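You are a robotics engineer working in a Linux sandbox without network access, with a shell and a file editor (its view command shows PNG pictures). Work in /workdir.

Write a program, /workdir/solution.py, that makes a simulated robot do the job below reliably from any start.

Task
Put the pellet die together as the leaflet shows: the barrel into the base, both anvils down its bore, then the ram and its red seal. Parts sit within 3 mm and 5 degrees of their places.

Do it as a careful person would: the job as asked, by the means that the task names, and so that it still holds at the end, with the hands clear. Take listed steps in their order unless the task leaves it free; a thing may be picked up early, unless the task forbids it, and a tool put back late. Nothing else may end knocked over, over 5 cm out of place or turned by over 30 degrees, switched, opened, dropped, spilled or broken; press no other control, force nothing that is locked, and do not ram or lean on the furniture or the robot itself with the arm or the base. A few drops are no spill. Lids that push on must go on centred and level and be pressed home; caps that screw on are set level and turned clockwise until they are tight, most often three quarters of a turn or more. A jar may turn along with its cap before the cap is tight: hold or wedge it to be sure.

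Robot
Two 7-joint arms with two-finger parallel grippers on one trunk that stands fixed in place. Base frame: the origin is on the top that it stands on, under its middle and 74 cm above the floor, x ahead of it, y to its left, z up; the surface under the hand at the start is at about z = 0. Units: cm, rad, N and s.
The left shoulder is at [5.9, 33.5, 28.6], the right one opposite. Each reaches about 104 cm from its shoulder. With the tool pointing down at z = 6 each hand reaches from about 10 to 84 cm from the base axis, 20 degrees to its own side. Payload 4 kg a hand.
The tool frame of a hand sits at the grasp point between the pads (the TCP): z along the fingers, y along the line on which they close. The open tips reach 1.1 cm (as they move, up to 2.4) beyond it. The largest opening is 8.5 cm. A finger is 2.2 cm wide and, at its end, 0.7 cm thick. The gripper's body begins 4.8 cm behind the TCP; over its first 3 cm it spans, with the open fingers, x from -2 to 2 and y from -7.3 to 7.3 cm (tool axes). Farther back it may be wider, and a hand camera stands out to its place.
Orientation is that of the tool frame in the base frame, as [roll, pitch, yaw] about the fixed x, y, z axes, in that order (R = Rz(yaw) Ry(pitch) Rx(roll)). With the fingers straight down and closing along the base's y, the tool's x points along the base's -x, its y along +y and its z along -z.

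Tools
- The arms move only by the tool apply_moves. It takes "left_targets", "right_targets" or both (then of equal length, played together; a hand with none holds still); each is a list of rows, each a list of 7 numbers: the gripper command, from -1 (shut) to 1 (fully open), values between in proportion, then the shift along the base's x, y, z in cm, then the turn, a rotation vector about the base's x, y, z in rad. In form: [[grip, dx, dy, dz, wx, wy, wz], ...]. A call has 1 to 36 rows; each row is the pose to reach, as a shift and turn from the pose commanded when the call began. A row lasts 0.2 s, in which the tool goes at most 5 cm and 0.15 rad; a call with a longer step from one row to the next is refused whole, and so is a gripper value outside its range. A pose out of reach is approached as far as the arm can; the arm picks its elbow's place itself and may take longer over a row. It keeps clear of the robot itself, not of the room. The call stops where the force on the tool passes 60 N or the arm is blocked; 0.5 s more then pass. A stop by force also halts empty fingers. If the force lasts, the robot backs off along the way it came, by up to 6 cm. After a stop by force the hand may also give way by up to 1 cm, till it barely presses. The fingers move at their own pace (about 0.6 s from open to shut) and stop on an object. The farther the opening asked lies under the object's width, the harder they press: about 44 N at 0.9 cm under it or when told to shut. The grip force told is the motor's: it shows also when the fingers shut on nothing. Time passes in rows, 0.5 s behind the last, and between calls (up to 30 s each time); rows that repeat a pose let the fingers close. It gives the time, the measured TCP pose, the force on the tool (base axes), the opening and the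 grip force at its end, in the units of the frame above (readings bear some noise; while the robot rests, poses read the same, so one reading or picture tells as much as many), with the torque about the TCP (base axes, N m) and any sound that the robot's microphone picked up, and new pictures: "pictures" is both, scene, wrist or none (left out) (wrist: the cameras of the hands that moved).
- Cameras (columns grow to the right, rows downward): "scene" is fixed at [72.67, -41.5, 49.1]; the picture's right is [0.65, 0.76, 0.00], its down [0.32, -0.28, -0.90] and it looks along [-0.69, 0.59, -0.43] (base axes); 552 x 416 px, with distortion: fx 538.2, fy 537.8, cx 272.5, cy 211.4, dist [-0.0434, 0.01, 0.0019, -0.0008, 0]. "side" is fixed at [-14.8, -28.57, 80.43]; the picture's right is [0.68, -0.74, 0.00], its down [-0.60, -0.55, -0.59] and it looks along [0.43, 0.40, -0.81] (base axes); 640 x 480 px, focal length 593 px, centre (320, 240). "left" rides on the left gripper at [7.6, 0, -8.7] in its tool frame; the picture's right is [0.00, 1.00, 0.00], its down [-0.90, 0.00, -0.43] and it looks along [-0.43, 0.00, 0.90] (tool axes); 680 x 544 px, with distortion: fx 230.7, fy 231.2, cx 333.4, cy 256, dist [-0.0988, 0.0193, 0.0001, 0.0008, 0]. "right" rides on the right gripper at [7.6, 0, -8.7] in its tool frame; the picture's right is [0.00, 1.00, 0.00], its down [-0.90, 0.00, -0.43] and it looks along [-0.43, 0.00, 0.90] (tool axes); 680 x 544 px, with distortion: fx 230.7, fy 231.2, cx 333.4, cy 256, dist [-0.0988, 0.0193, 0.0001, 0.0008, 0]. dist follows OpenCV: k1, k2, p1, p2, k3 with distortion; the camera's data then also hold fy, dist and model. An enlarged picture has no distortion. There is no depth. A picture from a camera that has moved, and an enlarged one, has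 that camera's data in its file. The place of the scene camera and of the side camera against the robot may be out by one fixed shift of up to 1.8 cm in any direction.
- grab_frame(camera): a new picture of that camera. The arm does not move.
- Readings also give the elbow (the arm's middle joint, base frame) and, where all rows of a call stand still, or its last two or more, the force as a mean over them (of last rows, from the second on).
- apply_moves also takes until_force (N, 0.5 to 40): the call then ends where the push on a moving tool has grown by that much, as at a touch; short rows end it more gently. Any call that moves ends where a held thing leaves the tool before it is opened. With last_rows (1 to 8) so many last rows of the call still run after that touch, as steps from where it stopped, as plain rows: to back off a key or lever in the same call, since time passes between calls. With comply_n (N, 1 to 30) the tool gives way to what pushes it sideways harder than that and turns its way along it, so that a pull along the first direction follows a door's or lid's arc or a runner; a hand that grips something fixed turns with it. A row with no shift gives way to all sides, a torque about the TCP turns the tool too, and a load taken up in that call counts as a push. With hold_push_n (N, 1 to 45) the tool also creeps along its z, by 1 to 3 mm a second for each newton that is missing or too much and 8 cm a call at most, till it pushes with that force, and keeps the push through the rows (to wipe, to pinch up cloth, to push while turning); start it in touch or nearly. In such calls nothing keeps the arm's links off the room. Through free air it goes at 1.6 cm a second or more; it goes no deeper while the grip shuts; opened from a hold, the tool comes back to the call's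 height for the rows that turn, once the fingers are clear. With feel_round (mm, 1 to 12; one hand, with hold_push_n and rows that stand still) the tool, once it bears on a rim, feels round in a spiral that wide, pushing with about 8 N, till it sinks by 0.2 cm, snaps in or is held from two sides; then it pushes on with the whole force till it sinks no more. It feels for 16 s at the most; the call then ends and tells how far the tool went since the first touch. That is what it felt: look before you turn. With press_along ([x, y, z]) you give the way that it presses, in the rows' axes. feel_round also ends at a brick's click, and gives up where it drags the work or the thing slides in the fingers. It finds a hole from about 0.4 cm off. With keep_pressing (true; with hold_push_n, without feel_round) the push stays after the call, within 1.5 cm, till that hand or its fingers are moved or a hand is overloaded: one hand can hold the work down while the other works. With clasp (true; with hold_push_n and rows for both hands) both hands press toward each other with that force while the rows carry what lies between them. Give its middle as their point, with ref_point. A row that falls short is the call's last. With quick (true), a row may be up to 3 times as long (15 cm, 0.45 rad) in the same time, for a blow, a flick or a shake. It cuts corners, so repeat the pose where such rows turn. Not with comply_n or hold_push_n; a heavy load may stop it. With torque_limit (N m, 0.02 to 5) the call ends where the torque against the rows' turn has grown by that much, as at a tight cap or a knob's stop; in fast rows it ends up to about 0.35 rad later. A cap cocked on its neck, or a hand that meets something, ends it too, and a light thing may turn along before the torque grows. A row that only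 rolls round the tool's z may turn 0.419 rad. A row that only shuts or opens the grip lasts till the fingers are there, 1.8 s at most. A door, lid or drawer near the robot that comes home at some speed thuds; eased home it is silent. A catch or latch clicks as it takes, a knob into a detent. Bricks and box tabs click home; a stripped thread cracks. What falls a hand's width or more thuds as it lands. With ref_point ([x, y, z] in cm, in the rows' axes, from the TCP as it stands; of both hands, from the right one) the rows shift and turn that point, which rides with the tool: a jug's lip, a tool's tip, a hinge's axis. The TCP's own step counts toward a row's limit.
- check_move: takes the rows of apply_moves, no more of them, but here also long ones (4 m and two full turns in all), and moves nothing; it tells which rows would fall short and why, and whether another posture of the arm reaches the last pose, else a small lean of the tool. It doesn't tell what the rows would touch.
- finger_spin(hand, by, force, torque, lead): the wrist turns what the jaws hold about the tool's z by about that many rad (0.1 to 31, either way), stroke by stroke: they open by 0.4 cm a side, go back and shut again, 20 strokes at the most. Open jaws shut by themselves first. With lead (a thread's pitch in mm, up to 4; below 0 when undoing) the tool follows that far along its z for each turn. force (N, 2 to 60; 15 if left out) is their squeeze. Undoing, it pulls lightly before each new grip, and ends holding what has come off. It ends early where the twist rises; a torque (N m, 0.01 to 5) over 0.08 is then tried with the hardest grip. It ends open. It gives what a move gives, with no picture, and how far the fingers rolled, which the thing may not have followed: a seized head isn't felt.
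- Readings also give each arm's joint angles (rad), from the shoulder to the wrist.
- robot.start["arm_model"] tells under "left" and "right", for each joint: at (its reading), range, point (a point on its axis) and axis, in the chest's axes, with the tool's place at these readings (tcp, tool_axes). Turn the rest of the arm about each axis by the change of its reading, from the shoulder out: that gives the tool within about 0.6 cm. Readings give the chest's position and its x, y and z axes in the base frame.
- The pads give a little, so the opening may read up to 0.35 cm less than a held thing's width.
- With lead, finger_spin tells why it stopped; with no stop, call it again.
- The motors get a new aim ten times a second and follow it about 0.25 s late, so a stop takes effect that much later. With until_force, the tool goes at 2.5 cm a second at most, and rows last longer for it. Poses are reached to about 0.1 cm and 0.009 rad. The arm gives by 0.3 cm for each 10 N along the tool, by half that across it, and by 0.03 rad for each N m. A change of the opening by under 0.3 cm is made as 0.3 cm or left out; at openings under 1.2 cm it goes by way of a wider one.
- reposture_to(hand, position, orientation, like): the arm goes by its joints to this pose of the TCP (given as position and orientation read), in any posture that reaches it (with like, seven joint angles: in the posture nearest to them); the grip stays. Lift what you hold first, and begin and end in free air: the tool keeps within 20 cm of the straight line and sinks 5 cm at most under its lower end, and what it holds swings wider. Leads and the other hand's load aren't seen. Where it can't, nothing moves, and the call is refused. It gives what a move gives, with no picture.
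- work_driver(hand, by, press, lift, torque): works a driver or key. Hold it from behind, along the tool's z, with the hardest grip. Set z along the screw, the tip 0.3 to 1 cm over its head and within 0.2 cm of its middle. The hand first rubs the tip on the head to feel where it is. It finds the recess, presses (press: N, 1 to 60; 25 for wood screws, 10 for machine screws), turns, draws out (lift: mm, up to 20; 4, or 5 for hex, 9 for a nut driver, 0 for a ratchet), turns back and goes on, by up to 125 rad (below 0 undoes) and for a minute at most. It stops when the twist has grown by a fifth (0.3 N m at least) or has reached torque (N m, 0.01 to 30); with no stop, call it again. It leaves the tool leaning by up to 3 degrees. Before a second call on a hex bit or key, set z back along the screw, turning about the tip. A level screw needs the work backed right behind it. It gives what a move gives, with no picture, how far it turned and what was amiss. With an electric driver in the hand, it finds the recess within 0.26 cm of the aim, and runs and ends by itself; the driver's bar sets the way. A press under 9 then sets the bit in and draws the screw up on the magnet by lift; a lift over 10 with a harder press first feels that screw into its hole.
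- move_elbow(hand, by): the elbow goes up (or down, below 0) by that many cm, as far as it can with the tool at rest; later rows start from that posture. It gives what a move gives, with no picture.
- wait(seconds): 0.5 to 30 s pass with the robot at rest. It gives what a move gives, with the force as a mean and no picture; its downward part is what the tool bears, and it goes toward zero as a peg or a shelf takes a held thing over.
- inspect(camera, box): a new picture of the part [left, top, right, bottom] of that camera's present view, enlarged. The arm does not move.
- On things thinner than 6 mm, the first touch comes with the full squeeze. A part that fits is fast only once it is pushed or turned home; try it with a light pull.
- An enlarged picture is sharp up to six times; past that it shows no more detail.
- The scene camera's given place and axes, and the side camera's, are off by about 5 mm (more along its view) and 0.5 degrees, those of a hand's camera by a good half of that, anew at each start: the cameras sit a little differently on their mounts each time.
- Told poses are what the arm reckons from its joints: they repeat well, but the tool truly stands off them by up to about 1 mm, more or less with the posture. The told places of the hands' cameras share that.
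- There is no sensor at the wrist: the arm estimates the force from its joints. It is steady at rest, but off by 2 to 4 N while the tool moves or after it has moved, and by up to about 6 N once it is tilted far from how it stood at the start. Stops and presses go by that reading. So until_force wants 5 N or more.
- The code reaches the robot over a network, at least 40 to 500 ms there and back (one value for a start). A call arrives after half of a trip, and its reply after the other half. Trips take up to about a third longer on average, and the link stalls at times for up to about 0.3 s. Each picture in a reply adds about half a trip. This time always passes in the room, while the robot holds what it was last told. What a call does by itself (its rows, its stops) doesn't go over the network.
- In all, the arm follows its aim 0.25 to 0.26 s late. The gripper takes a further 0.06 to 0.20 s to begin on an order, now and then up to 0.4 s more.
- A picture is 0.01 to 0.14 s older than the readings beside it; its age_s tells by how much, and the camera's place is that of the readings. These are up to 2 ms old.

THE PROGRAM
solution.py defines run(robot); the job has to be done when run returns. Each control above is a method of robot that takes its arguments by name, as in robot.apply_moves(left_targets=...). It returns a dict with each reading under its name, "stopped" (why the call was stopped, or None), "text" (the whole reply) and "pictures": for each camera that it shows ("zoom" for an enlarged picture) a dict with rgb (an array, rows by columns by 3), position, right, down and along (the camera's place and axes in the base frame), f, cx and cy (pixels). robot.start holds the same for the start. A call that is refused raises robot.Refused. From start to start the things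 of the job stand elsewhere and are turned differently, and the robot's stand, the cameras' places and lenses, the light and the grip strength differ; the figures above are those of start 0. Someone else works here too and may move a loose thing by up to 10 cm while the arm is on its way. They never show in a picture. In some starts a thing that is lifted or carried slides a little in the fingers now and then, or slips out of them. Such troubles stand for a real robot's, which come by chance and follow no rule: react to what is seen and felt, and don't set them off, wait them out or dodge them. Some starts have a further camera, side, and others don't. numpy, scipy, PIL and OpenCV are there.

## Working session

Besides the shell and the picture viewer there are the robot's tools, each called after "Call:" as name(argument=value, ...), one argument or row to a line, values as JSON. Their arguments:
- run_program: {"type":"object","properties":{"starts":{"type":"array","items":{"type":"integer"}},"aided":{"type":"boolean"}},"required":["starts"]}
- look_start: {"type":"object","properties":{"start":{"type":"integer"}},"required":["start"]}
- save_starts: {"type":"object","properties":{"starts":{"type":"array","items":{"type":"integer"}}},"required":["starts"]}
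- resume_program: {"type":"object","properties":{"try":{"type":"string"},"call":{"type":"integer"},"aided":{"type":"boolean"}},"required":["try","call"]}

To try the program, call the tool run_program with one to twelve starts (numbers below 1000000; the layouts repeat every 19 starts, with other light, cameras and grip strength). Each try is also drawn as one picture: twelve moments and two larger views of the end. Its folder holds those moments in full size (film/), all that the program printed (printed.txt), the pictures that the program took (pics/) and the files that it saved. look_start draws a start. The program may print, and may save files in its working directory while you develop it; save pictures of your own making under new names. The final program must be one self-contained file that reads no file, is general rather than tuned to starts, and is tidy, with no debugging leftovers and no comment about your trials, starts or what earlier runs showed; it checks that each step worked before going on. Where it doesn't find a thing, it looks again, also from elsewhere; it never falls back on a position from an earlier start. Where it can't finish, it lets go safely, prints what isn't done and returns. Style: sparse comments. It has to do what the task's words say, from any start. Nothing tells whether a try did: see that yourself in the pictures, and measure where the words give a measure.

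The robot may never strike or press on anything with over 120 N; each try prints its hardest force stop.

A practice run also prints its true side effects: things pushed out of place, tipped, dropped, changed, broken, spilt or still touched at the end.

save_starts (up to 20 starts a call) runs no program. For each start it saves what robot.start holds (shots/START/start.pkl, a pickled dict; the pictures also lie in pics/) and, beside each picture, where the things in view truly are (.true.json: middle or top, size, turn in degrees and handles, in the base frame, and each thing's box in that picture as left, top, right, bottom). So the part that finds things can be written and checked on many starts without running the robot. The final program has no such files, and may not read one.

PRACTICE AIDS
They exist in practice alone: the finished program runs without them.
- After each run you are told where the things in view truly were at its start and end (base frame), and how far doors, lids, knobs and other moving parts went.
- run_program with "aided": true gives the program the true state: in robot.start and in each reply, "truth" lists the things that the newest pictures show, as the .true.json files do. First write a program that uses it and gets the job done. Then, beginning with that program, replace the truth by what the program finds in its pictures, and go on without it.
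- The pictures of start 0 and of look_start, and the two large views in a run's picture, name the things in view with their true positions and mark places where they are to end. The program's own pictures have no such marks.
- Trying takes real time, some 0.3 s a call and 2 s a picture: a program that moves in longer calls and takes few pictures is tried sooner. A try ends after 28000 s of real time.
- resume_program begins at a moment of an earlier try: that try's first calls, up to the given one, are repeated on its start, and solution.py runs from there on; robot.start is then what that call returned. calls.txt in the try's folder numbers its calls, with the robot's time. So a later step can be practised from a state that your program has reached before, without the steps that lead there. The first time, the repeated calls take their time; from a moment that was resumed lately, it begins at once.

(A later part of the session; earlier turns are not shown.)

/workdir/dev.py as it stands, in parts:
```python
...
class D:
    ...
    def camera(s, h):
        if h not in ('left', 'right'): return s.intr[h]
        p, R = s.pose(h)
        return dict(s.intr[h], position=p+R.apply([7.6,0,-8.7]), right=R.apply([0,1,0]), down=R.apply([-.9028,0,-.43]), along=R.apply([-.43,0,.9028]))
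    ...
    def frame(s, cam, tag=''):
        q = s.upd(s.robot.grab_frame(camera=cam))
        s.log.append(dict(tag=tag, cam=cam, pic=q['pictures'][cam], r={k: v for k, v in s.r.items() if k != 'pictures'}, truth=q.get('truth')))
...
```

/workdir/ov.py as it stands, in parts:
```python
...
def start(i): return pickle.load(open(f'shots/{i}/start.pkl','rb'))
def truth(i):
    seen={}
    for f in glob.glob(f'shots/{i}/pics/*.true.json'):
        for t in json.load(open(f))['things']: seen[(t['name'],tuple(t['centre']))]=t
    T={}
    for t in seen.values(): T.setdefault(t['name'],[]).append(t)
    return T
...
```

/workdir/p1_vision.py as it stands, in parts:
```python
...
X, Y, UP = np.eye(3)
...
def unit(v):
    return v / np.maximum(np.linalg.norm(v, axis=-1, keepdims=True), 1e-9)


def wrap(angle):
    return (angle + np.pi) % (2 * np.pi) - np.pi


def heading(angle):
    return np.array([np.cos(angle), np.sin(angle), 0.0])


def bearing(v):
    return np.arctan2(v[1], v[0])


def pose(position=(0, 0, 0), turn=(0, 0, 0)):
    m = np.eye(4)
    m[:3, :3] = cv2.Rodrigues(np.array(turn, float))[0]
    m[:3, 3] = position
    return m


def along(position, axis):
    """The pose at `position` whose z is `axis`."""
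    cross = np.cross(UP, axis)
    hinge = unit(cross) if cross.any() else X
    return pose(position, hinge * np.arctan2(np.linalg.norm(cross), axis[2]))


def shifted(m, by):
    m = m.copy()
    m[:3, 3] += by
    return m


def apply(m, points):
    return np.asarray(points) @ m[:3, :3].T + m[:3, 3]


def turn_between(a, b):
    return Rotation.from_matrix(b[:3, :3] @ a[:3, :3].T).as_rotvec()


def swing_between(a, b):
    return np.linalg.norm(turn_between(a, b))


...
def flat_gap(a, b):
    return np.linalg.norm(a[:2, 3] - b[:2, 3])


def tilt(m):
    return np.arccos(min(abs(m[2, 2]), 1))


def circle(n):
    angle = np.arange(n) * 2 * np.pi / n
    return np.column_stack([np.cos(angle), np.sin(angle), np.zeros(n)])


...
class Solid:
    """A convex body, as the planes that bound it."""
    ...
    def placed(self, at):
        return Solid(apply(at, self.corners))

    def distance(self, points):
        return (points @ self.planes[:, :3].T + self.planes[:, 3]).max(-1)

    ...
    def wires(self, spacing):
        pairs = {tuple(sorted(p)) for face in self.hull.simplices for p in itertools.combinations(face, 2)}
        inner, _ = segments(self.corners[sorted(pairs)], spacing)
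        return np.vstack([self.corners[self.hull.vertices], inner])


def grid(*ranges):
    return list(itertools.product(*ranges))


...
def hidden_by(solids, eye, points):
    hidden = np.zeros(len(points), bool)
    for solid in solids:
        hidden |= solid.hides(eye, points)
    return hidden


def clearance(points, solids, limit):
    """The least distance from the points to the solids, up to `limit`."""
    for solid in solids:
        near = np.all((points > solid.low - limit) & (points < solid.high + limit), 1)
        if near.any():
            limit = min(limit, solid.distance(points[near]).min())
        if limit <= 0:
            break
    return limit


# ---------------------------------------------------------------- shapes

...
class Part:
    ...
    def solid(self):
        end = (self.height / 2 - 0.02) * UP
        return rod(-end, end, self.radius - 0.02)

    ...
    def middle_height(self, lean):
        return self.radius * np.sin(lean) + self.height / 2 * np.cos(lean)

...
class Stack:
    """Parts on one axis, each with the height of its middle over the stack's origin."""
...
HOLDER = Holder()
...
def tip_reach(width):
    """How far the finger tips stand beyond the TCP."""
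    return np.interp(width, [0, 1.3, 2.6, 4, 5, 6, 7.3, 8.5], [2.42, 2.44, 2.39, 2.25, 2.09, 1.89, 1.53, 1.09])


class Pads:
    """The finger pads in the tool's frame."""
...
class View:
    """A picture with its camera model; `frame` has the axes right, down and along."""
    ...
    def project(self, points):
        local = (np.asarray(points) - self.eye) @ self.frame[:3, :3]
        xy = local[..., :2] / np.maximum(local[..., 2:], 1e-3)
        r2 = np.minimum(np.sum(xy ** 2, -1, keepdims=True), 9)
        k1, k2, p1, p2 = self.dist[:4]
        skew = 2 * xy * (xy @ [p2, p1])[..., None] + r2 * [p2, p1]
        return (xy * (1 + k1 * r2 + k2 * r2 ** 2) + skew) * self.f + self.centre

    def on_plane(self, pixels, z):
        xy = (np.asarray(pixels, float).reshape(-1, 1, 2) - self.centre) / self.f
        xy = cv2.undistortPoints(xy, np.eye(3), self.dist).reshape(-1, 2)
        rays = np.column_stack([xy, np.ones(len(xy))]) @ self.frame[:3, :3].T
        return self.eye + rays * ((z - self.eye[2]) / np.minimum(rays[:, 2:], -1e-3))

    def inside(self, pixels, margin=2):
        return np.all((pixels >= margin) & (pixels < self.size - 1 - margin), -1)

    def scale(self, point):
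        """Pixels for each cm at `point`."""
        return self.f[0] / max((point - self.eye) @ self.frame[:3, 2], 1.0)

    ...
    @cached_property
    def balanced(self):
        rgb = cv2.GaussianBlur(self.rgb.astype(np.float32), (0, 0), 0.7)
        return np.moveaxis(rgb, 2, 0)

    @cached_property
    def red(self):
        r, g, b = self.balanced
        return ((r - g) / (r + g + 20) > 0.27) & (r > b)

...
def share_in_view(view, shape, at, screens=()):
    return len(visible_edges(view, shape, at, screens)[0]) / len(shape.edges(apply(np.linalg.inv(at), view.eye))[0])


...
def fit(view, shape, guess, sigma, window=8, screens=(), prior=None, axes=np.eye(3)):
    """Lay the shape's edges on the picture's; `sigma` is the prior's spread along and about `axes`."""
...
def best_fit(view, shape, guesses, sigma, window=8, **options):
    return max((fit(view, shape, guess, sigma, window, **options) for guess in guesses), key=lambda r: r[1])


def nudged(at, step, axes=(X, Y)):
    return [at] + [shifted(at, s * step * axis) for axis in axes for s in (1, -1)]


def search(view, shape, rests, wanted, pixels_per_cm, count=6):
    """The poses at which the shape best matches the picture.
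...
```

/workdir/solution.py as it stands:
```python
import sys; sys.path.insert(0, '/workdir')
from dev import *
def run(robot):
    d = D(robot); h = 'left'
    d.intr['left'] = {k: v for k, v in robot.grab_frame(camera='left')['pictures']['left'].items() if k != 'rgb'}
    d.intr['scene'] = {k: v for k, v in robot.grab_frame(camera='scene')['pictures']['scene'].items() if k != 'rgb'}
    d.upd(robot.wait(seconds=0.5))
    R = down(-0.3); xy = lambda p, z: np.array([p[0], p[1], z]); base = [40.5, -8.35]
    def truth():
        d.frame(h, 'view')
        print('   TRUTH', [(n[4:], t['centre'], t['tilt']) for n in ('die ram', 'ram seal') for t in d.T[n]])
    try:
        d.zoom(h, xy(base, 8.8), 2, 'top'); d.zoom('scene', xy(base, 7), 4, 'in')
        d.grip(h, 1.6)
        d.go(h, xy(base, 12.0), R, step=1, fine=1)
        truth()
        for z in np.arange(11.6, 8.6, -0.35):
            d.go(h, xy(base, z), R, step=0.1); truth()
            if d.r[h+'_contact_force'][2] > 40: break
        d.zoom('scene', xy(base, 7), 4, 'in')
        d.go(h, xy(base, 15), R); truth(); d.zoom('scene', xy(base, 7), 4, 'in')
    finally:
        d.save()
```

```bash
cd /workdir; python3 - <<'E'
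s=open('p1_vision.py').read()
old=s[s.index("def clearance("):s.index("# ---------------------------------------------------------------- shapes")]
new='''def clearances(points, solids, limit):
    """The least distance from the points to each solid, up to `limit`."""
    low, high = points.min(0) - limit, points.max(0) + limit
    return np.array([min(limit, s.distance(points).min()) if np.all((s.high > low) & (s.low < high)) else limit
                     for s in solids])


'''
s=s.replace(old,new)
s=s.replace('''    def balanced(self):
        rgb = cv2.GaussianBlur(self.rgb.astype(np.float32), (0, 0), 0.7)
        return np.moveaxis(rgb, 2, 0)
''','''    def channels(self):
        return cv2.split(cv2.GaussianBlur(self.rgb.astype(np.float32), (0, 0), 0.7))
''').replace("self.balanced","self.channels")
open('p1_vision.py','w').write(s)
E
cat > p2_scene.py <<'E'


# ---------------------------------------------------------------- holder and leaflet

LEAFLET_SLOPE = np.array([0, 0.5, 0.866])
LEAFLET_MARKS = np.array([(x, -9.65, 0) + s * LEAFLET_SLOPE
                          for x, s in ((-1.7, 12.6), (-5.3, 9.6), (4.9, 9.0), (15.0, 5.4))])
LEAFLET = Solid(grid((-22.5, 22.5), (-11, 11), (0,)) + grid((-22.5, 22.5), (4.5, 7.5), (27.5,)))


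def find_leaflet(view):
    """The leaflet's pose from the red seals printed on it, and how well they match."""
    _, _, stats, blobs = cv2.connectedComponentsWithStats(view.red.astype(np.uint8))
    areas, blobs = stats[1:, cv2.CC_STAT_AREA], blobs[1:]
    best = None, 0.0
    if not 3 <= len(blobs) < 400:
        return best
    spots = []
    for mark in LEAFLET_MARKS:
        points = view.on_plane(blobs, mark[2])
        sizes = areas / np.array([view.scale(p) for p in points]) ** 2
        spots.append(np.vstack([points[(sizes > 0.6) & (sizes < 9) & (areas > 4)], [1e3, 1e3, 0]]))
    for a, b in itertools.combinations(range(len(spots)), 2):
        span = LEAFLET_MARKS[b] - LEAFLET_MARKS[a]
        for p, q in grid(spots[a][:-1], spots[b][:-1]):
            if abs(np.linalg.norm(q - p) - np.linalg.norm(span)) > 1.2:
                continue
            at = pose(turn=(bearing(q - p) - bearing(span)) * UP)
            at[:3, 3] = (p + q) / 2 - apply(at, LEAFLET_MARKS[a] + span / 2)
            misses = [np.linalg.norm(s - m, axis=1).min() for s, m in zip(spots, apply(at, LEAFLET_MARKS))]
            score = sum(max(0, 1 - (miss / 1.3) ** 2) for miss in misses)
            in_front = (apply(np.linalg.inv(at), view.eye) - LEAFLET_MARKS[0]) @ np.cross(X, LEAFLET_SLOPE) > 0
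            if in_front and score > best[1]:
                best = at, score
    return best


def fit_holder(view, guess, screens, spread=0.5):
    sigma = [2 * spread, 2 * spread, 0.05, 0.002, 0.002, spread / 6]
    return fit(view, HOLDER, guess, sigma, spread * view.scale(guess[:3, 3]), screens)


def find_holder(view, screens):
    """The pose of the blue plate, and how well its edges match."""
    r, _, b = view.channels
    blue = (b - r) / (b + r + 20)
    best = None, 0.0
    for level in np.clip(np.median(blue), -0.06, 0.06) + np.array([0.06, 0.1, 0.15]):
        mask = cv2.morphologyEx((blue > level).astype(np.uint8), cv2.MORPH_OPEN, np.ones((3, 3)))
        for outline in cv2.findContours(mask, cv2.RETR_EXTERNAL, cv2.CHAIN_APPROX_SIMPLE)[0]:
            if cv2.contourArea(outline) < 600:
                continue
            (x, y), sides, angle = cv2.minAreaRect(view.on_plane(outline, HOLDER.top)[:, :2].astype(np.float32))
            if np.abs(np.sort(sides)[::-1] - 2 * HOLDER.half).max() > 3 or np.hypot(x, y) > 100:
                continue
            yaw = np.radians(angle) + (np.pi / 2 if sides[0] < sides[1] else 0)
            for turn in (yaw, yaw + np.pi):
                at, score = fit_holder(view, pose((x, y, 0), turn * UP), screens, 1.0)
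                if score > best[1]:
                    best = at, score
    return best
E
cat > build.sh <<'E'
#!/bin/bash
# build.sh dev|final
cd /workdir
if [ "$1" = final ]; then cat p[1-9]_*.py | grep -v '#DBG' > solution.py
else cat p[1-9]_*.py tail_dev.py > solution.py; fi
cat p[1-9]_*.py > sol.py
python3 -c "import ast;ast.parse(open('solution.py').read())" && wc -l solution.py
E
chmod +x build.sh; touch tail_dev.py; ./build.sh dev
cat > t8.py <<'E'
from sol import *
import ov,time
np.set_printoptions(precision=1,suppress=True,linewidth=200)
for i in range(19):
    s=ov.start(i);T=ov.truth(i); out=[]; t0=time.time()
    for kind,name,fn in (('L','pellet die leaflet',find_leaflet),('H','die parts holder',lambda v:find_holder(v,()))):
        for cam,p in s['pictures'].items():
            at,sc=fn(View(p))
            if at is None: continue
            if name in T:
                t=T[name][0]; e=at[:2,3]-t['centre'][:2]; a=np.degrees(wrap(bearing(at[:3,0])-np.radians(t['yaw'])))
                out.append(f"{kind}:{cam[:2]} {sc:.2f} ({e[0]:.1f},{e[1]:.1f},{a:.0f})")
            else: out.append(f"{kind}:{cam[:2]} {sc:.2f} {at[:2,3]}")
    print(i,' | '.join(out),round(time.time()-t0,1))
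E
python3 t8.py
```

```text
525 solution.py
0 L:ri 3.98 (-0.3,0.1,0) | L:le 3.99 (0.2,-0.3,0) | L:si 3.96 (1.4,1.6,-0) | H:sc 0.71 (0.1,1.2,-0) | H:ri 0.17 (1.0,1.2,180) | H:si 0.53 (0.9,2.2,-0) 0.2
1 L:ri 2.00 (-0.0,0.0,0) | L:le 2.99 (0.3,-0.3,0) | L:si 1.99 (-6.5,-8.4,-39) 0.0
2 L:sc 2.00 (-32.5,160.9,29) | L:ri 4.00 (-0.2,0.0,-0) | L:le 3.98 (0.1,-0.2,-1) | L:si 3.82 (3.1,1.2,-1) | H:sc 0.39 (-1.7,0.8,-1) | H:le 0.50 (0.1,0.2,-1) | H:si 0.73 (2.0,0.4,-0) 0.2
3 L:sc 3.29 (2.0,-5.6,-2) | L:ri 3.00 (-0.2,-0.1,0) | L:le 3.53 (-0.1,-0.1,-2) | L:si 3.93 (1.0,1.2,-0) | H:le 0.45 (-0.1,0.1,-0) | H:si 0.63 (0.4,0.9,0) 0.1
4 L:sc 1.91 (-21.2,-51.5,-157) | L:ri 2.79 (-0.4,0.4,1) | L:le 4.00 (0.0,0.2,-0) | L:si 3.98 (2.3,0.1,-1) | H:sc 0.61 (-0.3,2.6,-1) | H:si 0.38 (1.0,1.1,179) 0.1
5 L:sc 2.27 (4.9,6.3,-1) | L:ri 3.91 (-0.4,0.7,-0) | L:si 3.95 (0.3,1.7,-0) | H:ri 0.58 (-0.6,0.1,-0) | H:si 0.68 (-0.1,1.1,-0) 0.2
6 L:sc 3.43 (2.9,2.8,-4) | L:ri 1.99 (-3.5,-10.9,-22) | L:le 3.00 (-0.1,0.0,-0) | L:si 3.13 (0.1,0.7,-3) | H:sc 0.21 (1.3,0.2,132) | H:si 0.53 (0.1,0.6,1) 0.1
7 L:sc 3.98 (2.6,0.1,1) | L:ri 3.99 (0.1,0.5,0) | L:si 3.98 (0.9,-0.0,0) | H:sc 0.66 (1.8,-0.3,-0) | H:ri 0.53 (0.3,0.5,-0) | H:si 0.08 (1.9,1.5,-150) 0.2
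8 L:sc 3.94 (0.6,-0.0,1) | L:ri 3.99 (0.2,-0.3,-0) | L:le 3.00 (0.4,-0.3,-0) | L:si 3.99 (1.7,-1.2,-0) | H:sc 0.27 (1.6,-1.0,-1) | H:ri 0.59 (-0.1,-0.2,-0) | H:le 0.23 (2.4,0.2,0) 0.2
9 L:sc 2.74 (-0.7,2.5,0) | L:ri 3.98 (0.1,0.4,-0) | L:le 3.00 (0.2,0.3,0) | L:si 2.99 (1.4,-1.4,-1) | H:ri 0.60 (0.1,0.2,0) | H:le 0.48 (0.2,0.7,0) 0.2
10 L:sc 2.00 (-11.4,-0.0,16) | L:ri 1.98 (-0.4,1.4,-0) | L:le 3.00 (-0.2,0.4,-1) | L:si 3.98 (-1.7,-0.0,-1) | H:le 0.55 (-0.5,0.2,-1) | H:si 0.62 (-1.1,-0.3,-0) 0.2
11 L:le 2.00 (0.1,0.0,-0) | L:si 3.98 (1.3,-0.3,-1) | H:sc 0.66 [ 13.4 -14.3] 0.1
12 L:sc 2.00 [37.1 -0. ] | L:si 4.00 [-20.7  10.6] | H:sc 0.52 [13.   7.8] | H:si 0.25 [15.3 10. ] 0.1
13 L:sc 3.58 (-2.1,-1.3,-0) | L:ri 2.00 (0.4,0.2,-0) | L:le 2.00 (0.4,0.3,0) | L:si 4.00 (0.2,0.0,0) | H:sc 0.63 (-0.2,-1.1,0) | H:ri 0.56 (0.1,-0.5,-0) | H:le 0.47 (-0.2,0.5,-0) | H:si 0.63 (0.4,-0.1,-0) 0.3
14 L:sc 3.51 (2.7,1.6,-1) | L:le 4.00 (-0.2,-0.5,0) | L:si 3.99 (0.1,1.8,0) | H:si 0.65 (-0.1,1.2,-0) 0.1
15 L:ri 3.94 (0.6,0.0,0) | L:le 1.98 (0.4,-0.2,-1) | L:si 3.99 (1.4,-0.6,-1) | H:sc 0.64 (-0.2,-0.1,-0) | H:ri 0.44 (0.3,-0.3,-0) | H:si 0.62 (0.9,-0.4,-0) 0.2
16 L:sc 2.82 (-1.2,-4.6,-0) | L:ri 4.00 (0.1,0.3,1) | L:le 3.86 (0.3,-0.1,0) | L:si 3.97 (-0.9,1.2,-1) | H:sc 0.52 (-0.9,-1.2,0) | H:ri 0.57 (0.1,0.1,1) | H:le 0.50 (0.3,0.1,-0) | H:si 0.62 (-0.3,1.2,-0) 0.2
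17 L:sc 1.98 (3.0,20.4,-4) | L:ri 2.00 (0.0,-0.2,0) | L:si 3.95 (2.3,0.5,-0) | H:sc 0.71 (0.6,1.4,-0) 0.1
18 L:sc 3.80 (3.4,-2.9,-0) | L:le 3.92 (-0.3,-0.4,0) | H:si 0.59 (-1.0,-0.3,-0) 0.1
```

```bash
cd /workdir
cat > p3_arms.py <<'E'


# ---------------------------------------------------------------- arms

FULL_WIDTH, WRIST, UPPER_ARM, FOREARM = 8.5, 30.95, 42.08, 31.43
DOWN = pose(turn=np.pi * X)
TABLE = box((-200, 200), (-200, 200), (-50, -0.02))
POST = [rod((0, 0, 0), (0, 0, 9), 5.1), box((-11.2, 8.0), (-2.8, 2.8), (8.7, 11.3)),
        rod((0, 0, 11), (-13, 0, 60), 2.6)]


class Setback(Exception):
    """A step went wrong in a way that another attempt may mend."""


@lru_cache(maxsize=64)
def finger_solids(width):
    tip, half, solids = tip_reach(width), PAD_HALF, []
    bend = [(half - PAD_CORNER * (1 - np.sin(a)), tip - PAD_CORNER * (1 - np.cos(a))) for a in np.radians([0, 30, 60, 90])]
    for side in (1, -1):
        face, back = side * width / 2, side * (width / 2 + PAD_THICKNESS)
        solids.append(Solid([(s * x, y, z) for s, y, (x, z) in
                             grid((1, -1), (face, back), bend + [(half, tip - PAD_LENGTH)])]))
        solids.append(Solid(grid((-0.8, 0.8), (back, back + side * 0.5), (tip - 0.9,))
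                            + grid((-0.8, 0.8), (back, back + side * 1.0), (tip - 3.6,))))
        solids.append(Solid(grid((-1.9, 1.9), (back, back + side * 1.0), (tip - 3.6,))
                            + grid((-2, 2), (face + side * 3.3,), (tip - 4.7,))
                            + grid((-2, 2), (side * 1.0, side * 6.9), (-7.5,))))
    return solids


@lru_cache(maxsize=64)
def hand_cloud(width):
    """Points on the outside of the hand, in the tool's frame."""
    body = [box((-2.2, 2.2), (-7.1, 7.1), (-9.8, -6.2)), box((-7, 10.2), (-2.1, 2.1), (-11.9, -7.7)),
            box((3.5, 8.2), (-5, 5), (-16.4, -13.1)), rod((0, 0, -8), (0, 0, -22), 4.4, 10),
            rod((0, 0, -22), (0, 0, -WRIST - 4.5), 5.5, 8)]
    fingers = finger_solids(width)
    return np.vstack([s.wires(1.2 if i % 3 == 2 else 0.8) for i, s in enumerate(fingers)] + [s.wires(3.5) for s in body])


def tool_pose(position, yaw, swing=(0, 0, 0)):
    """A tool that points down, turned by `yaw` and then swung about its own axes."""
    return pose(position, yaw * UP) @ DOWN @ pose(turn=swing)


def yaw_and_swing(tool):
    swing = turn_between(np.eye(4), along((0, 0, 0), -tool[:3, 2]))
    level = pose(turn=-swing) @ tool
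    return bearing(level[:3, 0]), swing @ level[:3, :3]


def wrist_of(tool):
    return tool[:3, 3] - WRIST * tool[:3, 2]


def backed(tool, by):
    return shifted(tool, -by * tool[:3, 2])


def densified(path, step, turn):
    poses = []
    for a, b in zip(path, path[1:]):
        shift, swing = b[:3, 3] - a[:3, 3], turn_between(a, b)
        n = int(max(1, np.ceil(np.linalg.norm(shift) / step), np.ceil(np.linalg.norm(swing) / turn)))
        for k in np.arange(1, n + 1) / n:
            m = pose(turn=k * swing) @ a
            m[:3, 3] = a[:3, 3] + k * shift
            poses.append(m)
    return poses


class Hand:
    """One arm with its gripper and camera."""

    def __init__(self, robot, side):
        self.robot, self.side = robot, side
        self.reading, self.lens = robot.start, robot.start["pictures"][side]
        self.aim = self.measured()
        self.width = FULL_WIDTH
        self.mount = self.told_mount = np.linalg.inv(self.aim) @ View(self.lens).frame
        self.mount_score = 0.0
        foot, joint = np.array(robot.start["arm_model"][side]["point"][:2]) + robot.start["chest position"]
        self.shoulder = np.array([foot[0], foot[1], joint[2]])
        outward = 0.6 * np.sign(self.shoulder[1])
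        self.rest = tool_pose(self.shoulder + 33 * heading(outward) + 9 * UP, outward + np.sign(outward) * np.pi / 2)
        self.load = self.held = None

    def __getitem__(self, name):
        return np.array(self.reading[f"{self.side}_{name}"], float)

    def measured(self):
        return pose(self["position"], Rotation.from_euler("xyz", self["orientation"]).as_rotvec())

    @property
    def opening(self):
        return round(float(self["opening"]), 1)

    # ---- pictures

    def expected_view(self):
        return View(self.lens, self.aim @ self.mount)

    def view_of(self, picture):
        """The camera's told place is steadier than the told TCP, so the aim is taken from it."""
        self.aim = View(picture).frame @ np.linalg.inv(self.told_mount)
        return View(picture, self.aim @ self.mount)

    def look(self):
        return self.view_of(self.robot.grab_frame(camera=self.side)["pictures"][self.side])

    def enlarge(self, pixel, half_height):
        size = self.expected_view().size
        half = np.clip(half_height, size[1] / 12, size[1] / 2 - 2) * size / size[1]
        middle = np.clip(pixel, half + 1, size - half - 1)
        reply = self.robot.inspect(camera=self.side, box=np.rint([*middle - half, *middle + half]).astype(int).tolist())
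        return self.view_of(reply["pictures"]["zoom"])

    def zoom(self, point, radius):
        wide = self.expected_view()
        pixel = wide.project(point)
        if not wide.inside(pixel):
            return self.look()
        return self.enlarge(pixel, np.abs(wide.project(point + radius * wide.frame[:3, 1]) - pixel).max())

    def calibrate(self):
        """Find where the camera truly sits from how it sees the pads."""
        if self.mount_score < 0.8:
            self.grip(3.0)
            view = self.zoom(apply(self.aim, 0.6 * UP), 2.2)
            at, score = best_fit(view, Pads(self.width + 0.03), nudged(self.aim, 0.25, self.aim[:3, :3].T),
                                 [0.3] * 3 + [0.004] * 3, 0.25 * view.scale(self.aim[:3, 3]), prior=self.aim)
            if score > max(self.mount_score, 0.45):
                self.mount, self.mount_score = np.linalg.inv(at) @ view.frame, score
            print(f"  calibrate {self.side} {score:.2f}", (self.mount - self.told_mount)[:3, 3].round(2))  #DBG

    # ---- shape

    def fingers(self):
        return [s.placed(self.aim) for s in finger_solids(self.opening)]

    def screens(self):
        """What rides on the hand and hides things from its camera."""
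        return self.fingers() + ([self.load.part.solid.placed(self.aim @ self.held)] if self.load else [])

    def cloud(self):
        points = hand_cloud(self.opening)
        return np.vstack([points, apply(self.held, self.load.part.solid.wires(1.0))]) if self.load else points

    def column(self):
        foot = self.shoulder * [1, 1, 0]
        return [rod(foot, self.shoulder, 4.9), rod(self.shoulder - 5.5 * UP, self.shoulder + 5.5 * UP, 7.0)]

    def links(self):
        elbow, wrist = self["elbow"], wrist_of(self.aim)
        return [rod(self.shoulder, elbow, 5.5, 8), rod(elbow, wrist, 5.5, 8), rod(wrist, backed(self.aim, -3)[:3, 3], 9, 8)]

    # ---- reach

    def twist(self, tool):
        return wrap(yaw_and_swing(tool)[0] - bearing(wrist_of(tool) - self.shoulder))

    def strain(self, tool):
        """How near the arm, with its elbow up, comes to its limits; infinite beyond them."""
        span = wrist_of(tool) - self.shoulder
        length = np.linalg.norm(span)
        if not 24.9 < length < 72.3:
            return np.inf
        out = span / length
        lift = unit(UP - out * out[2])
        ahead = (UPPER_ARM ** 2 - FOREARM ** 2 + length ** 2) / (2 * length)
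        forearm = unit(span - ahead * out - np.sqrt(UPPER_ARM ** 2 - ahead ** 2) * lift)
        bend, twist = np.arccos(np.clip(forearm @ tool[:3, 2], -1, 1)), abs(self.twist(tool))
        if bend > 1.95 or twist > 2.8:
            return np.inf
        excess = np.array([(29 - length) / 3, (length - 66) / 4, (bend - 1.6) / 0.3, (0.35 - bend) / 0.25, (twist - 2.1) / 0.5])
        return float(np.sum(np.maximum(excess, 0) ** 2))

    def crossing(self, a, b, curved):
        """A path on which the wrist's last joint stays clear of its stop."""
        (yaw, swing_a), (_, swing_b) = yaw_and_swing(a), yaw_and_swing(b)
        span_a, span_b = wrist_of(a) - self.shoulder, wrist_of(b) - self.shoulder
        sweep = wrap(bearing(span_b) - bearing(span_a))
        turn = sweep + self.twist(b) - self.twist(a)
        count = int(2 + gap(a, b) / 3 + abs(turn) / 0.25 + np.linalg.norm(swing_b - swing_a) / 0.12)
        path = []
        for t in np.arange(1, count + 1) / count:
            m = tool_pose((1 - t) * a[:3, 3] + t * b[:3, 3], yaw + t * turn, (1 - t) * swing_a + t * swing_b)
            if curved:
                radius = (1 - t) * np.hypot(*span_a[:2]) + t * np.hypot(*span_b[:2])
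                wrist = self.shoulder + radius * heading(bearing(span_a) + t * sweep)
                m = shifted(m, (wrist - wrist_of(m)) * [1, 1, 0])
            path.append(m)
        return path

    def route(self, start, goal, cloud, solids, lowest=0.0):
        """Legs that lead up, across and down without touching the solids, or None."""
        def room(tool):
            return clearances(apply(tool, cloud), solids, 2.0).min()

        ends = [(end, room(end)) for end in (start, goal)]
        level = max(start[2, 3], goal[2, 3], lowest)
        best = None, -np.inf
        for rise, out, back, curved in sorted(grid((0, 4, 9, 16, 26), (0, 5), (0, 5), (False, True)), key=sum):
            a, b = backed(start, out), backed(goal, back)
            height = max(level + rise, a[2, 3], b[2, 3])
            if rise and height > 48:
                continue
            top_a, top_b = (shifted(m, (height - m[2, 3]) * UP) for m in (a, b))
            legs = [densified([start, a, top_a], 2, 1), self.crossing(top_a, top_b, curved), densified([top_b, b, goal], 2, 1)]
            slack = 0.0
            for tool in itertools.chain(*legs):
                free = room(tool)
                need = min([1.5] + [0.8 * r + 0.12 * gap(tool, end) for end, r in ends])
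                slack = min(slack, free - need + 0.05)
                stuck = gap(tool, start) > 3 and self.strain(tool) == np.inf
                if stuck or slack <= best[1] or free < min([0.4] + [r - 0.1 for _, r in ends]):
                    break
            else:
                best = legs, slack
                if slack >= 0:
                    break
        return best[0]

    # ---- moves

    def rows(self, poses):
        rows, last = [], np.zeros(3)
        for m in poses:
            turn = turn_between(self.aim, m)
            last = min((turn + k * 2 * np.pi * unit(turn) for k in (-1, 0, 1)), key=lambda t: np.linalg.norm(t - last))
            rows.append([2 * self.width / FULL_WIDTH - 1, *(m[:3, 3] - self.aim[:3, 3]).tolist(), *last.tolist()])
        return {f"{self.side}_targets": rows}

    def reaches(self, *paths):
        share = 34 // len(paths)
        poses = [path[i] for path in paths for i in np.unique(np.linspace(len(path) - 1, 0, share).round().astype(int))]
        try:
            text = self.robot.check_move(**self.rows(poses))["text"]
        except self.robot.Refused as refusal:
            print("  check refused", refusal)  #DBG
            return False
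        if "every row is in reach" not in text: print("  check:", text[:300])  #DBG
        return "every row is in reach" in text

    def play(self, path, step, **options):
        """Run through the poses; returns why the arm stopped on the way, or None."""
        poses = densified([self.aim] + list(path), step, 0.11)
        while poses:
            count = min(36, next((i for i, m in enumerate(poses) if swing_between(self.aim, m) > 1.6), 36))
            batch, poses = poses[:count], poses[count:]
            self.reading = self.robot.apply_moves(**self.rows(batch), **options)
            self.aim = batch[-1]
            if self.reading["stopped"]:
                self.aim = self.measured()
                return self.reading["stopped"]
        return None

    def move(self, *path, step=4.5, **options):
        """Go through free air."""
        stop = self.play(path, min(step, 3.0) if self.load else step, **options)
        reached = self.measured()
        if stop or gap(reached, self.aim) > 0.6 or swing_between(reached, self.aim) > 0.05:
            self.aim = reached
            raise Setback(f"the {self.side} arm stopped short: {stop or 'out of reach'}")

    def follow(self, legs):
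        for leg in legs:
            if gap(self.aim, leg[-1]) > 0.3 or swing_between(self.aim, leg[-1]) > 0.01:
                self.move(*leg)

    def grip(self, width):
        if width != self.width:
            self.width = width
            self.reading = self.robot.apply_moves(**self.rows([self.aim] * 2))
E
cat > p4_job.py <<'E'


# ---------------------------------------------------------------- the bench

SEEN = 0.33
LEANS = {BASE: (), BARREL: (0.28,), ANVIL: (), RAM: (), SEAL: (0.4, 0.62)}


@dataclass(eq=False)
class Thing:
    """A part on the bench; `seat` is the height of its middle in the finished die."""
    part: Part
    seat: float
    at: np.ndarray = None
    last: np.ndarray = None
    seated: bool = False

    def lose(self, near=None):
        self.last = near if near is not None else self.last if self.at is None else self.at[:3, 3]
        self.at = None


def resting_poses(part, fallen):
    poses = [pose((0, 0, part.height / 2 + (HOLDER.top if part is RAM else 0.4)))]
    for lean in LEANS[part]:
        poses += [pose(part.middle_height(lean) * UP, lean * hinge) for hinge in circle(12)]
    if fallen and part is not BASE:
        poses += [pose((part.radius + 0.4) * UP, np.pi / 2 * hinge) for hinge in circle(32)[:16]]
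    return poses


class Bench:
    """What is known of the things on the table, and the ways of finding it out."""

    def __init__(self, robot):
        self.robot = robot
        self.hands = [Hand(robot, side) for side in ("left", "right")]
        self.base = Thing(BASE, 1.2, seated=True)
        self.pieces = [Thing(BARREL, 3.6), Thing(ANVIL, 2.1), Thing(ANVIL, 3.1), Thing(RAM, 6.5), Thing(SEAL, 6.1)]
        self.holder = self.leaflet = None
        self.holder_rank = self.leaflet_rank = 0.0

    # ---- model

    def other(self, hand):
        return self.hands[hand is self.hands[0]]

    def loose(self):
        return [t for t in self.pieces if not t.seated and t not in [h.load for h in self.hands]]

    def layers(self, extra=()):
        return [(t.part, t.seat - self.base.seat) for t in [self.base, *self.pieces]
                if (t.seated or t in extra) and t.part is not ANVIL]

    def die_pose(self, height):
        return pose((*self.base.at[:2, 3], self.base.at[2, 3] - self.base.seat + height))

    def standing(self, but=()):
        """The solids of the parts, the robot's own fixed parts and the leaflet."""
        solids = [t.part.solid.placed(t.at) for t in self.loose() if t.at is not None and t not in but]
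        if self.base.at is not None and self.base not in but:
            solids += [part.solid.placed(shifted(self.base.at, z * UP)) for part, z in self.layers()]
        if self.leaflet is not None:
            solids.append(LEAFLET.placed(self.leaflet))
        return solids + POST + [s for hand in self.hands for s in hand.column()]

    def screens(self, hand, *but):
        holder = list(HOLDER.solids(self.holder)) if self.holder is not None and HOLDER not in but else []
        return self.standing(but) + holder + hand.screens()

    def obstacles(self, hand, *but):
        solids = [TABLE] + self.standing(but) + self.other(hand).links()
        if self.holder is not None:
            solids += HOLDER.solids(self.holder)
        if self.base.at is not None and self.base not in but:
            solids.append(rod(self.die_pose(0)[:3, 3], self.die_pose(1.8)[:3, 3], 5.7))
        return solids

    def floors(self, point):
        """The heights on which a part at `point` may rest."""
        if self.base.at is not None and np.linalg.norm((point - self.base.at[:3, 3])[:2]) < BASE.radius + 1:
            return [0.0, BASE.height, BASE.height - 0.8, self.pieces[0].seat + BARREL.height / 2]
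        if self.holder is None:
            return [0.0, HOLDER.top]
        return ([0.0] * (not HOLDER.covers(self.holder, point, -0.8))
                + [HOLDER.top] * HOLDER.covers(self.holder, point, 0.8))

    # ---- measuring

    def settle(self, view, part, guess, screens, spread):
        """Fit a loose part near `guess`, resting on what lies under it."""
        window = max(3, min(spread, 0.4 * part.radius) * view.scale(guess[:3, 3]))
        rough, _ = best_fit(view, part, nudged(guess, spread / 2), [spread * 2] * 2 + [0.3] + [0.08] * 3, window,
                            screens=screens)
        axis = rough[:3, 2] * (np.sign(rough[2, 2]) or 1)
        stances = [(UP, 0.002, 0.06)] * int(tilt(rough) < 0.25) + [(axis, 0.05, 0.0)] * int(tilt(rough) > 0.08)
        options = []
        for axis, play, bonus in stances:
            lean = np.arccos(min(axis[2], 1))
            for floor in self.floors(rough[:3, 3]) + [0.0] * int(0 < lean < 1.3):
                middle = view.on_plane(view.project(rough[:3, 3]), floor + part.middle_height(lean))[0]
                at, score = fit(view, part, along(middle, axis), [0.5, 0.5, 0.05, play, play, play], 4, screens)
                options.append((score + bonus * (score > SEEN), score, at))
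        _, score, at = max(options, key=lambda o: o[0])
        if part is SEAL:
            u, v = np.clip(view.project(apply(at, circle(12) + 0.5 * UP)), 0, view.size - 1).astype(int).T
            score *= view.red[v, u].mean() > 0.4
        return at, score

    def gauge(self, hand, thing, view, guess, spread):
        """The thing's pose near `guess` and the match; the base counts with all that is seated in it."""
        if thing is not self.base:
            return self.settle(view, thing.part, guess, self.screens(hand, thing), spread)
        window = max(3, min(spread, 0.5) * view.scale(guess[:3, 3]))
        return best_fit(view, Stack(self.layers()), nudged(pose((*guess[:2, 3], thing.seat)), spread / 2),
                        [1, 1, 0.08, 0.002, 0.002, 0.002], window, screens=self.screens(hand, thing))

    def examine(self, hand, thing, guess=None, spread=0.3):
        """Measure the thing in an enlarged picture; tells whether it is there."""
        guess = thing.at if guess is None else guess
        middle, extent = guess[:3, 3], thing.part.extent
        if thing is self.base:
            middle = middle + 0.6 * self.layers()[-1][1] * UP
        view = hand.zoom(middle, extent + 0.4 + spread)
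        at, score = self.gauge(hand, thing, view, guess, spread)
        DEV.note(hand, view, thing, at, score, "examine", Stack(self.layers()) if thing is self.base else thing.part, self.screens(hand, thing))  #DBG
        if score > SEEN and self.vacant(thing, at):
            thing.at = at
            return True
        return False

    def vacant(self, thing, at):
        """Whether no other known thing takes up that place."""
        return clearances(at[None, :3, 3], self.standing([thing]), 1).min() > 0.8 * min(thing.part.radius, 1)

    def glance(self, hand):
        """Take a wide picture and bring the holder and the leaflet up to date."""
        view = hand.look()
        self.read_furniture(view, self.screens(hand, HOLDER), 2)
        return view

    def read_furniture(self, view, screens, trust):
        at, score = find_leaflet(view)
        if score > 3.3 - 0.3 * trust and score + trust > self.leaflet_rank:
            self.leaflet, self.leaflet_rank = at, score + trust
        at, score = find_holder(view, screens)
        if self.holder is not None and share_in_view(view, HOLDER, self.holder, screens) > 0.45:
            at, score = max((at, score), fit_holder(view, self.holder, screens), key=lambda r: r[1])
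        if score > SEEN and (trust or score > self.holder_rank):
            self.holder, self.holder_rank = at, score + trust
        DEV.furniture(self, score)  #DBG

    # ---- searching

    def tiles(self, hand, centre, reach):
        """Enlarged pictures that cover the table round `centre`, the nearest first."""
        wide, shown = hand.expected_view(), hand.screens()
        half = np.clip(wide.size[1] / 2 * wide.scale(centre) / 21, wide.size[1] / 12, wide.size[1] / 3)
        pitch = 1.7 * half * wide.size / wide.size[1]
        points = centre + np.array(grid(*[np.arange(-reach, reach + 1, 2.0)] * 2, (0,)))
        points = points[(np.linalg.norm(points - centre, axis=1) <= reach) & ~hidden_by(shown, wide.eye, points)]
        pixels = wide.project(points[np.argsort(np.linalg.norm(points - centre, axis=1))])
        pixels = pixels[wide.inside(pixels)]
        for _ in range(8):
            if len(pixels) < 4:
                return
            near = pixels[np.all(np.abs(pixels - pixels[0]) < pitch, 1)]
            covers = [np.all(np.abs(pixels - p) <= pitch / 2, 1) for p in near]
            best = max(range(len(near)), key=lambda i: covers[i].sum() * covers[i][0])
            yield hand.enlarge(near[best], half)
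            pixels = pixels[~covers[best]]

    def comb(self, hand, view, thing, centre, reach, fallen):
        """Search one picture for the thing."""
        part, screens = thing.part, self.screens(hand, thing, HOLDER)
        if self.holder is not None and part is not RAM:
            screens.append(HOLDER.solids(self.holder)[1])
        shape = Stack(self.layers()) if thing is self.base else part

        def wanted(points):
            ok = np.linalg.norm((points - centre)[:, :2], axis=1) < reach
            return ok & ~hidden_by(screens, view.eye, points + 0.3 * UP)

        if part is SEAL and not view.red.any():
            return False
        rests = [pose(thing.seat * UP)] if thing is self.base else resting_poses(part, fallen)
        guesses = search(view, shape, rests, wanted, max(5, 12 / part.radius))
        fits = [self.gauge(hand, thing, view, guess, 0.3) for guess in guesses]
        tried = []
        for at, score in sorted(fits, key=lambda f: -f[1]):
            if score > 0.22 and len(tried) < 2 and self.vacant(thing, at) and all(gap(at, t) > 1 for t in tried):
                print(f"    comb {part.name} {at[:3, 3].round(1)} {score:.2f}")  #DBG
                if self.examine(hand, thing, at):
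                    return True
                tried.append(at)
        return False

    def scan(self, hand, things, centre, reach, fallen=False):
        """Search for those of the things whose place isn't known, from where the hand is."""
        def missing():
            return [t for t in things if t.at is None]

        wide = self.glance(hand)
        for view in itertools.chain([wide], self.tiles(hand, centre, reach)):
            for thing in missing():
                if thing.part is RAM and self.holder is not None and view is not wide:
                    standing = shifted(self.holder, self.holder[:3, :3] @ HOLDER.socket + (HOLDER.top + RAM.height / 2) * UP)
                    if view.inside(view.project(standing[:3, 3])) and self.examine(hand, thing, standing):
                        continue
                if thing.part.radius * view.scale(centre) > 9:
                    self.comb(hand, view, thing, centre, reach + 20 * (thing is self.base), fallen)
            if not missing():
                return

    def review(self, hand, target):
        """Check that what lies round the target is still where it was, and find what isn't."""
        wide = self.glance(hand)
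        for thing in [self.base, *self.loose()]:
            if thing.at is None or thing is target:
                continue
            shape, screens = Stack(self.layers()) if thing is self.base else thing.part, self.screens(hand, thing)
            if flat_gap(thing.at, hand.aim) > 20 or share_in_view(wide, shape, thing.at, screens) < 0.7:
                continue
            if self.gauge(hand, thing, wide, thing.at, 0.3)[1] < 0.25 and not self.examine(hand, thing):
                print(f"  review: {thing.part.name} not at its place")  #DBG
                before = thing.at
                thing.lose()
                self.scan(hand, [thing], thing.last, 11)
                if thing.at is None:
                    thing.at = before
E
python3 - <<'E'
import sys
print(open('/workdir/runs/006_start10/printed.txt').read()[-1500:])
E
```

```text
.4  10.45] err [0.06 0.01 0.11] [-0.002 -0.005 -0.   ] F [0.3, -0.4, 5.7] 2.32 None
left go [40.5  -8.4  10.15] err [0.02 0.02 0.08] [-0.005  0.    -0.   ] F [0.7, -0.5, 7.2] 2.55 None
left go [40.5  -8.4   9.85] err [-0.03  0.01 -0.12] [ 0.003 -0.001  0.   ] F [-0.5, 0.3, 5.9] 2.51 None
left go [40.5  -8.4   9.55] err [-0.01 -0.02  0.11] [0.001 0.005 0.   ] F [0.0, 0.9, 7.4] 2.51 None
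left go [40.5  -8.4   9.25] err [ 0.04 -0.02  0.03] [-0.     0.004  0.   ] F [-0.4, 0.4, 8.2] 2.47 None
left go [40.5  -8.4   8.95] err [ 0.03 -0.05  0.21] [-0.004 -0.009  0.002] F [0.1, 1.3, 10.6] 2.47 None
left go [40.5  -8.4   8.65] err [-0.02  0.   -0.22] [ 0.001 -0.002  0.002] F [0.8, -0.1, 6.6] 2.47 None
left go [40.5  -8.4   8.35] err [-0.02  0.04  0.07] [-0.003  0.003  0.002] F [0.9, -0.3, 8.0] 2.47 None
left go [40.5  -8.4   8.05] err [-0.04 -0.01  0.02] [0.002 0.    0.002] F [-0.7, 1.2, 7.7] 2.43 None
left go [40.5  -8.4   7.75] err [0.02 0.   0.23] [ 0.001 -0.     0.002] F [-0.4, 0.2, 12.0] 2.43 None
   TRUTH [('base', [40.0, -9.2, 1.2], 0), ('barrel', [40.5, -8.4, 3.6], 0), ('anvil', [40.5, -8.4, 2.1], 0), ('ram', [40.6, -8.4, 5.5], 1), ('seal', [40.7, -8.5, 8.4], 15)]
left grip 4.2 4.22 0.0 [0.0, -0.2, 1.9] None
left go [40.5 -8.4 15. ] err [-0.05  0.06 -0.58] [-0.     0.    -0.007] F [0.0, 0.4, -0.2] 4.22 None
   TRUTH [('base', [40.0, -9.2, 1.2], 0), ('barrel', [40.5, -8.4, 3.6], 0), ('anvil', [40.5, -8.4, 2.1], 0), ('ram', [40.5, -8.3, 5.5], 0), ('seal', [40.6, -8.4, 8.5], 14)]
```

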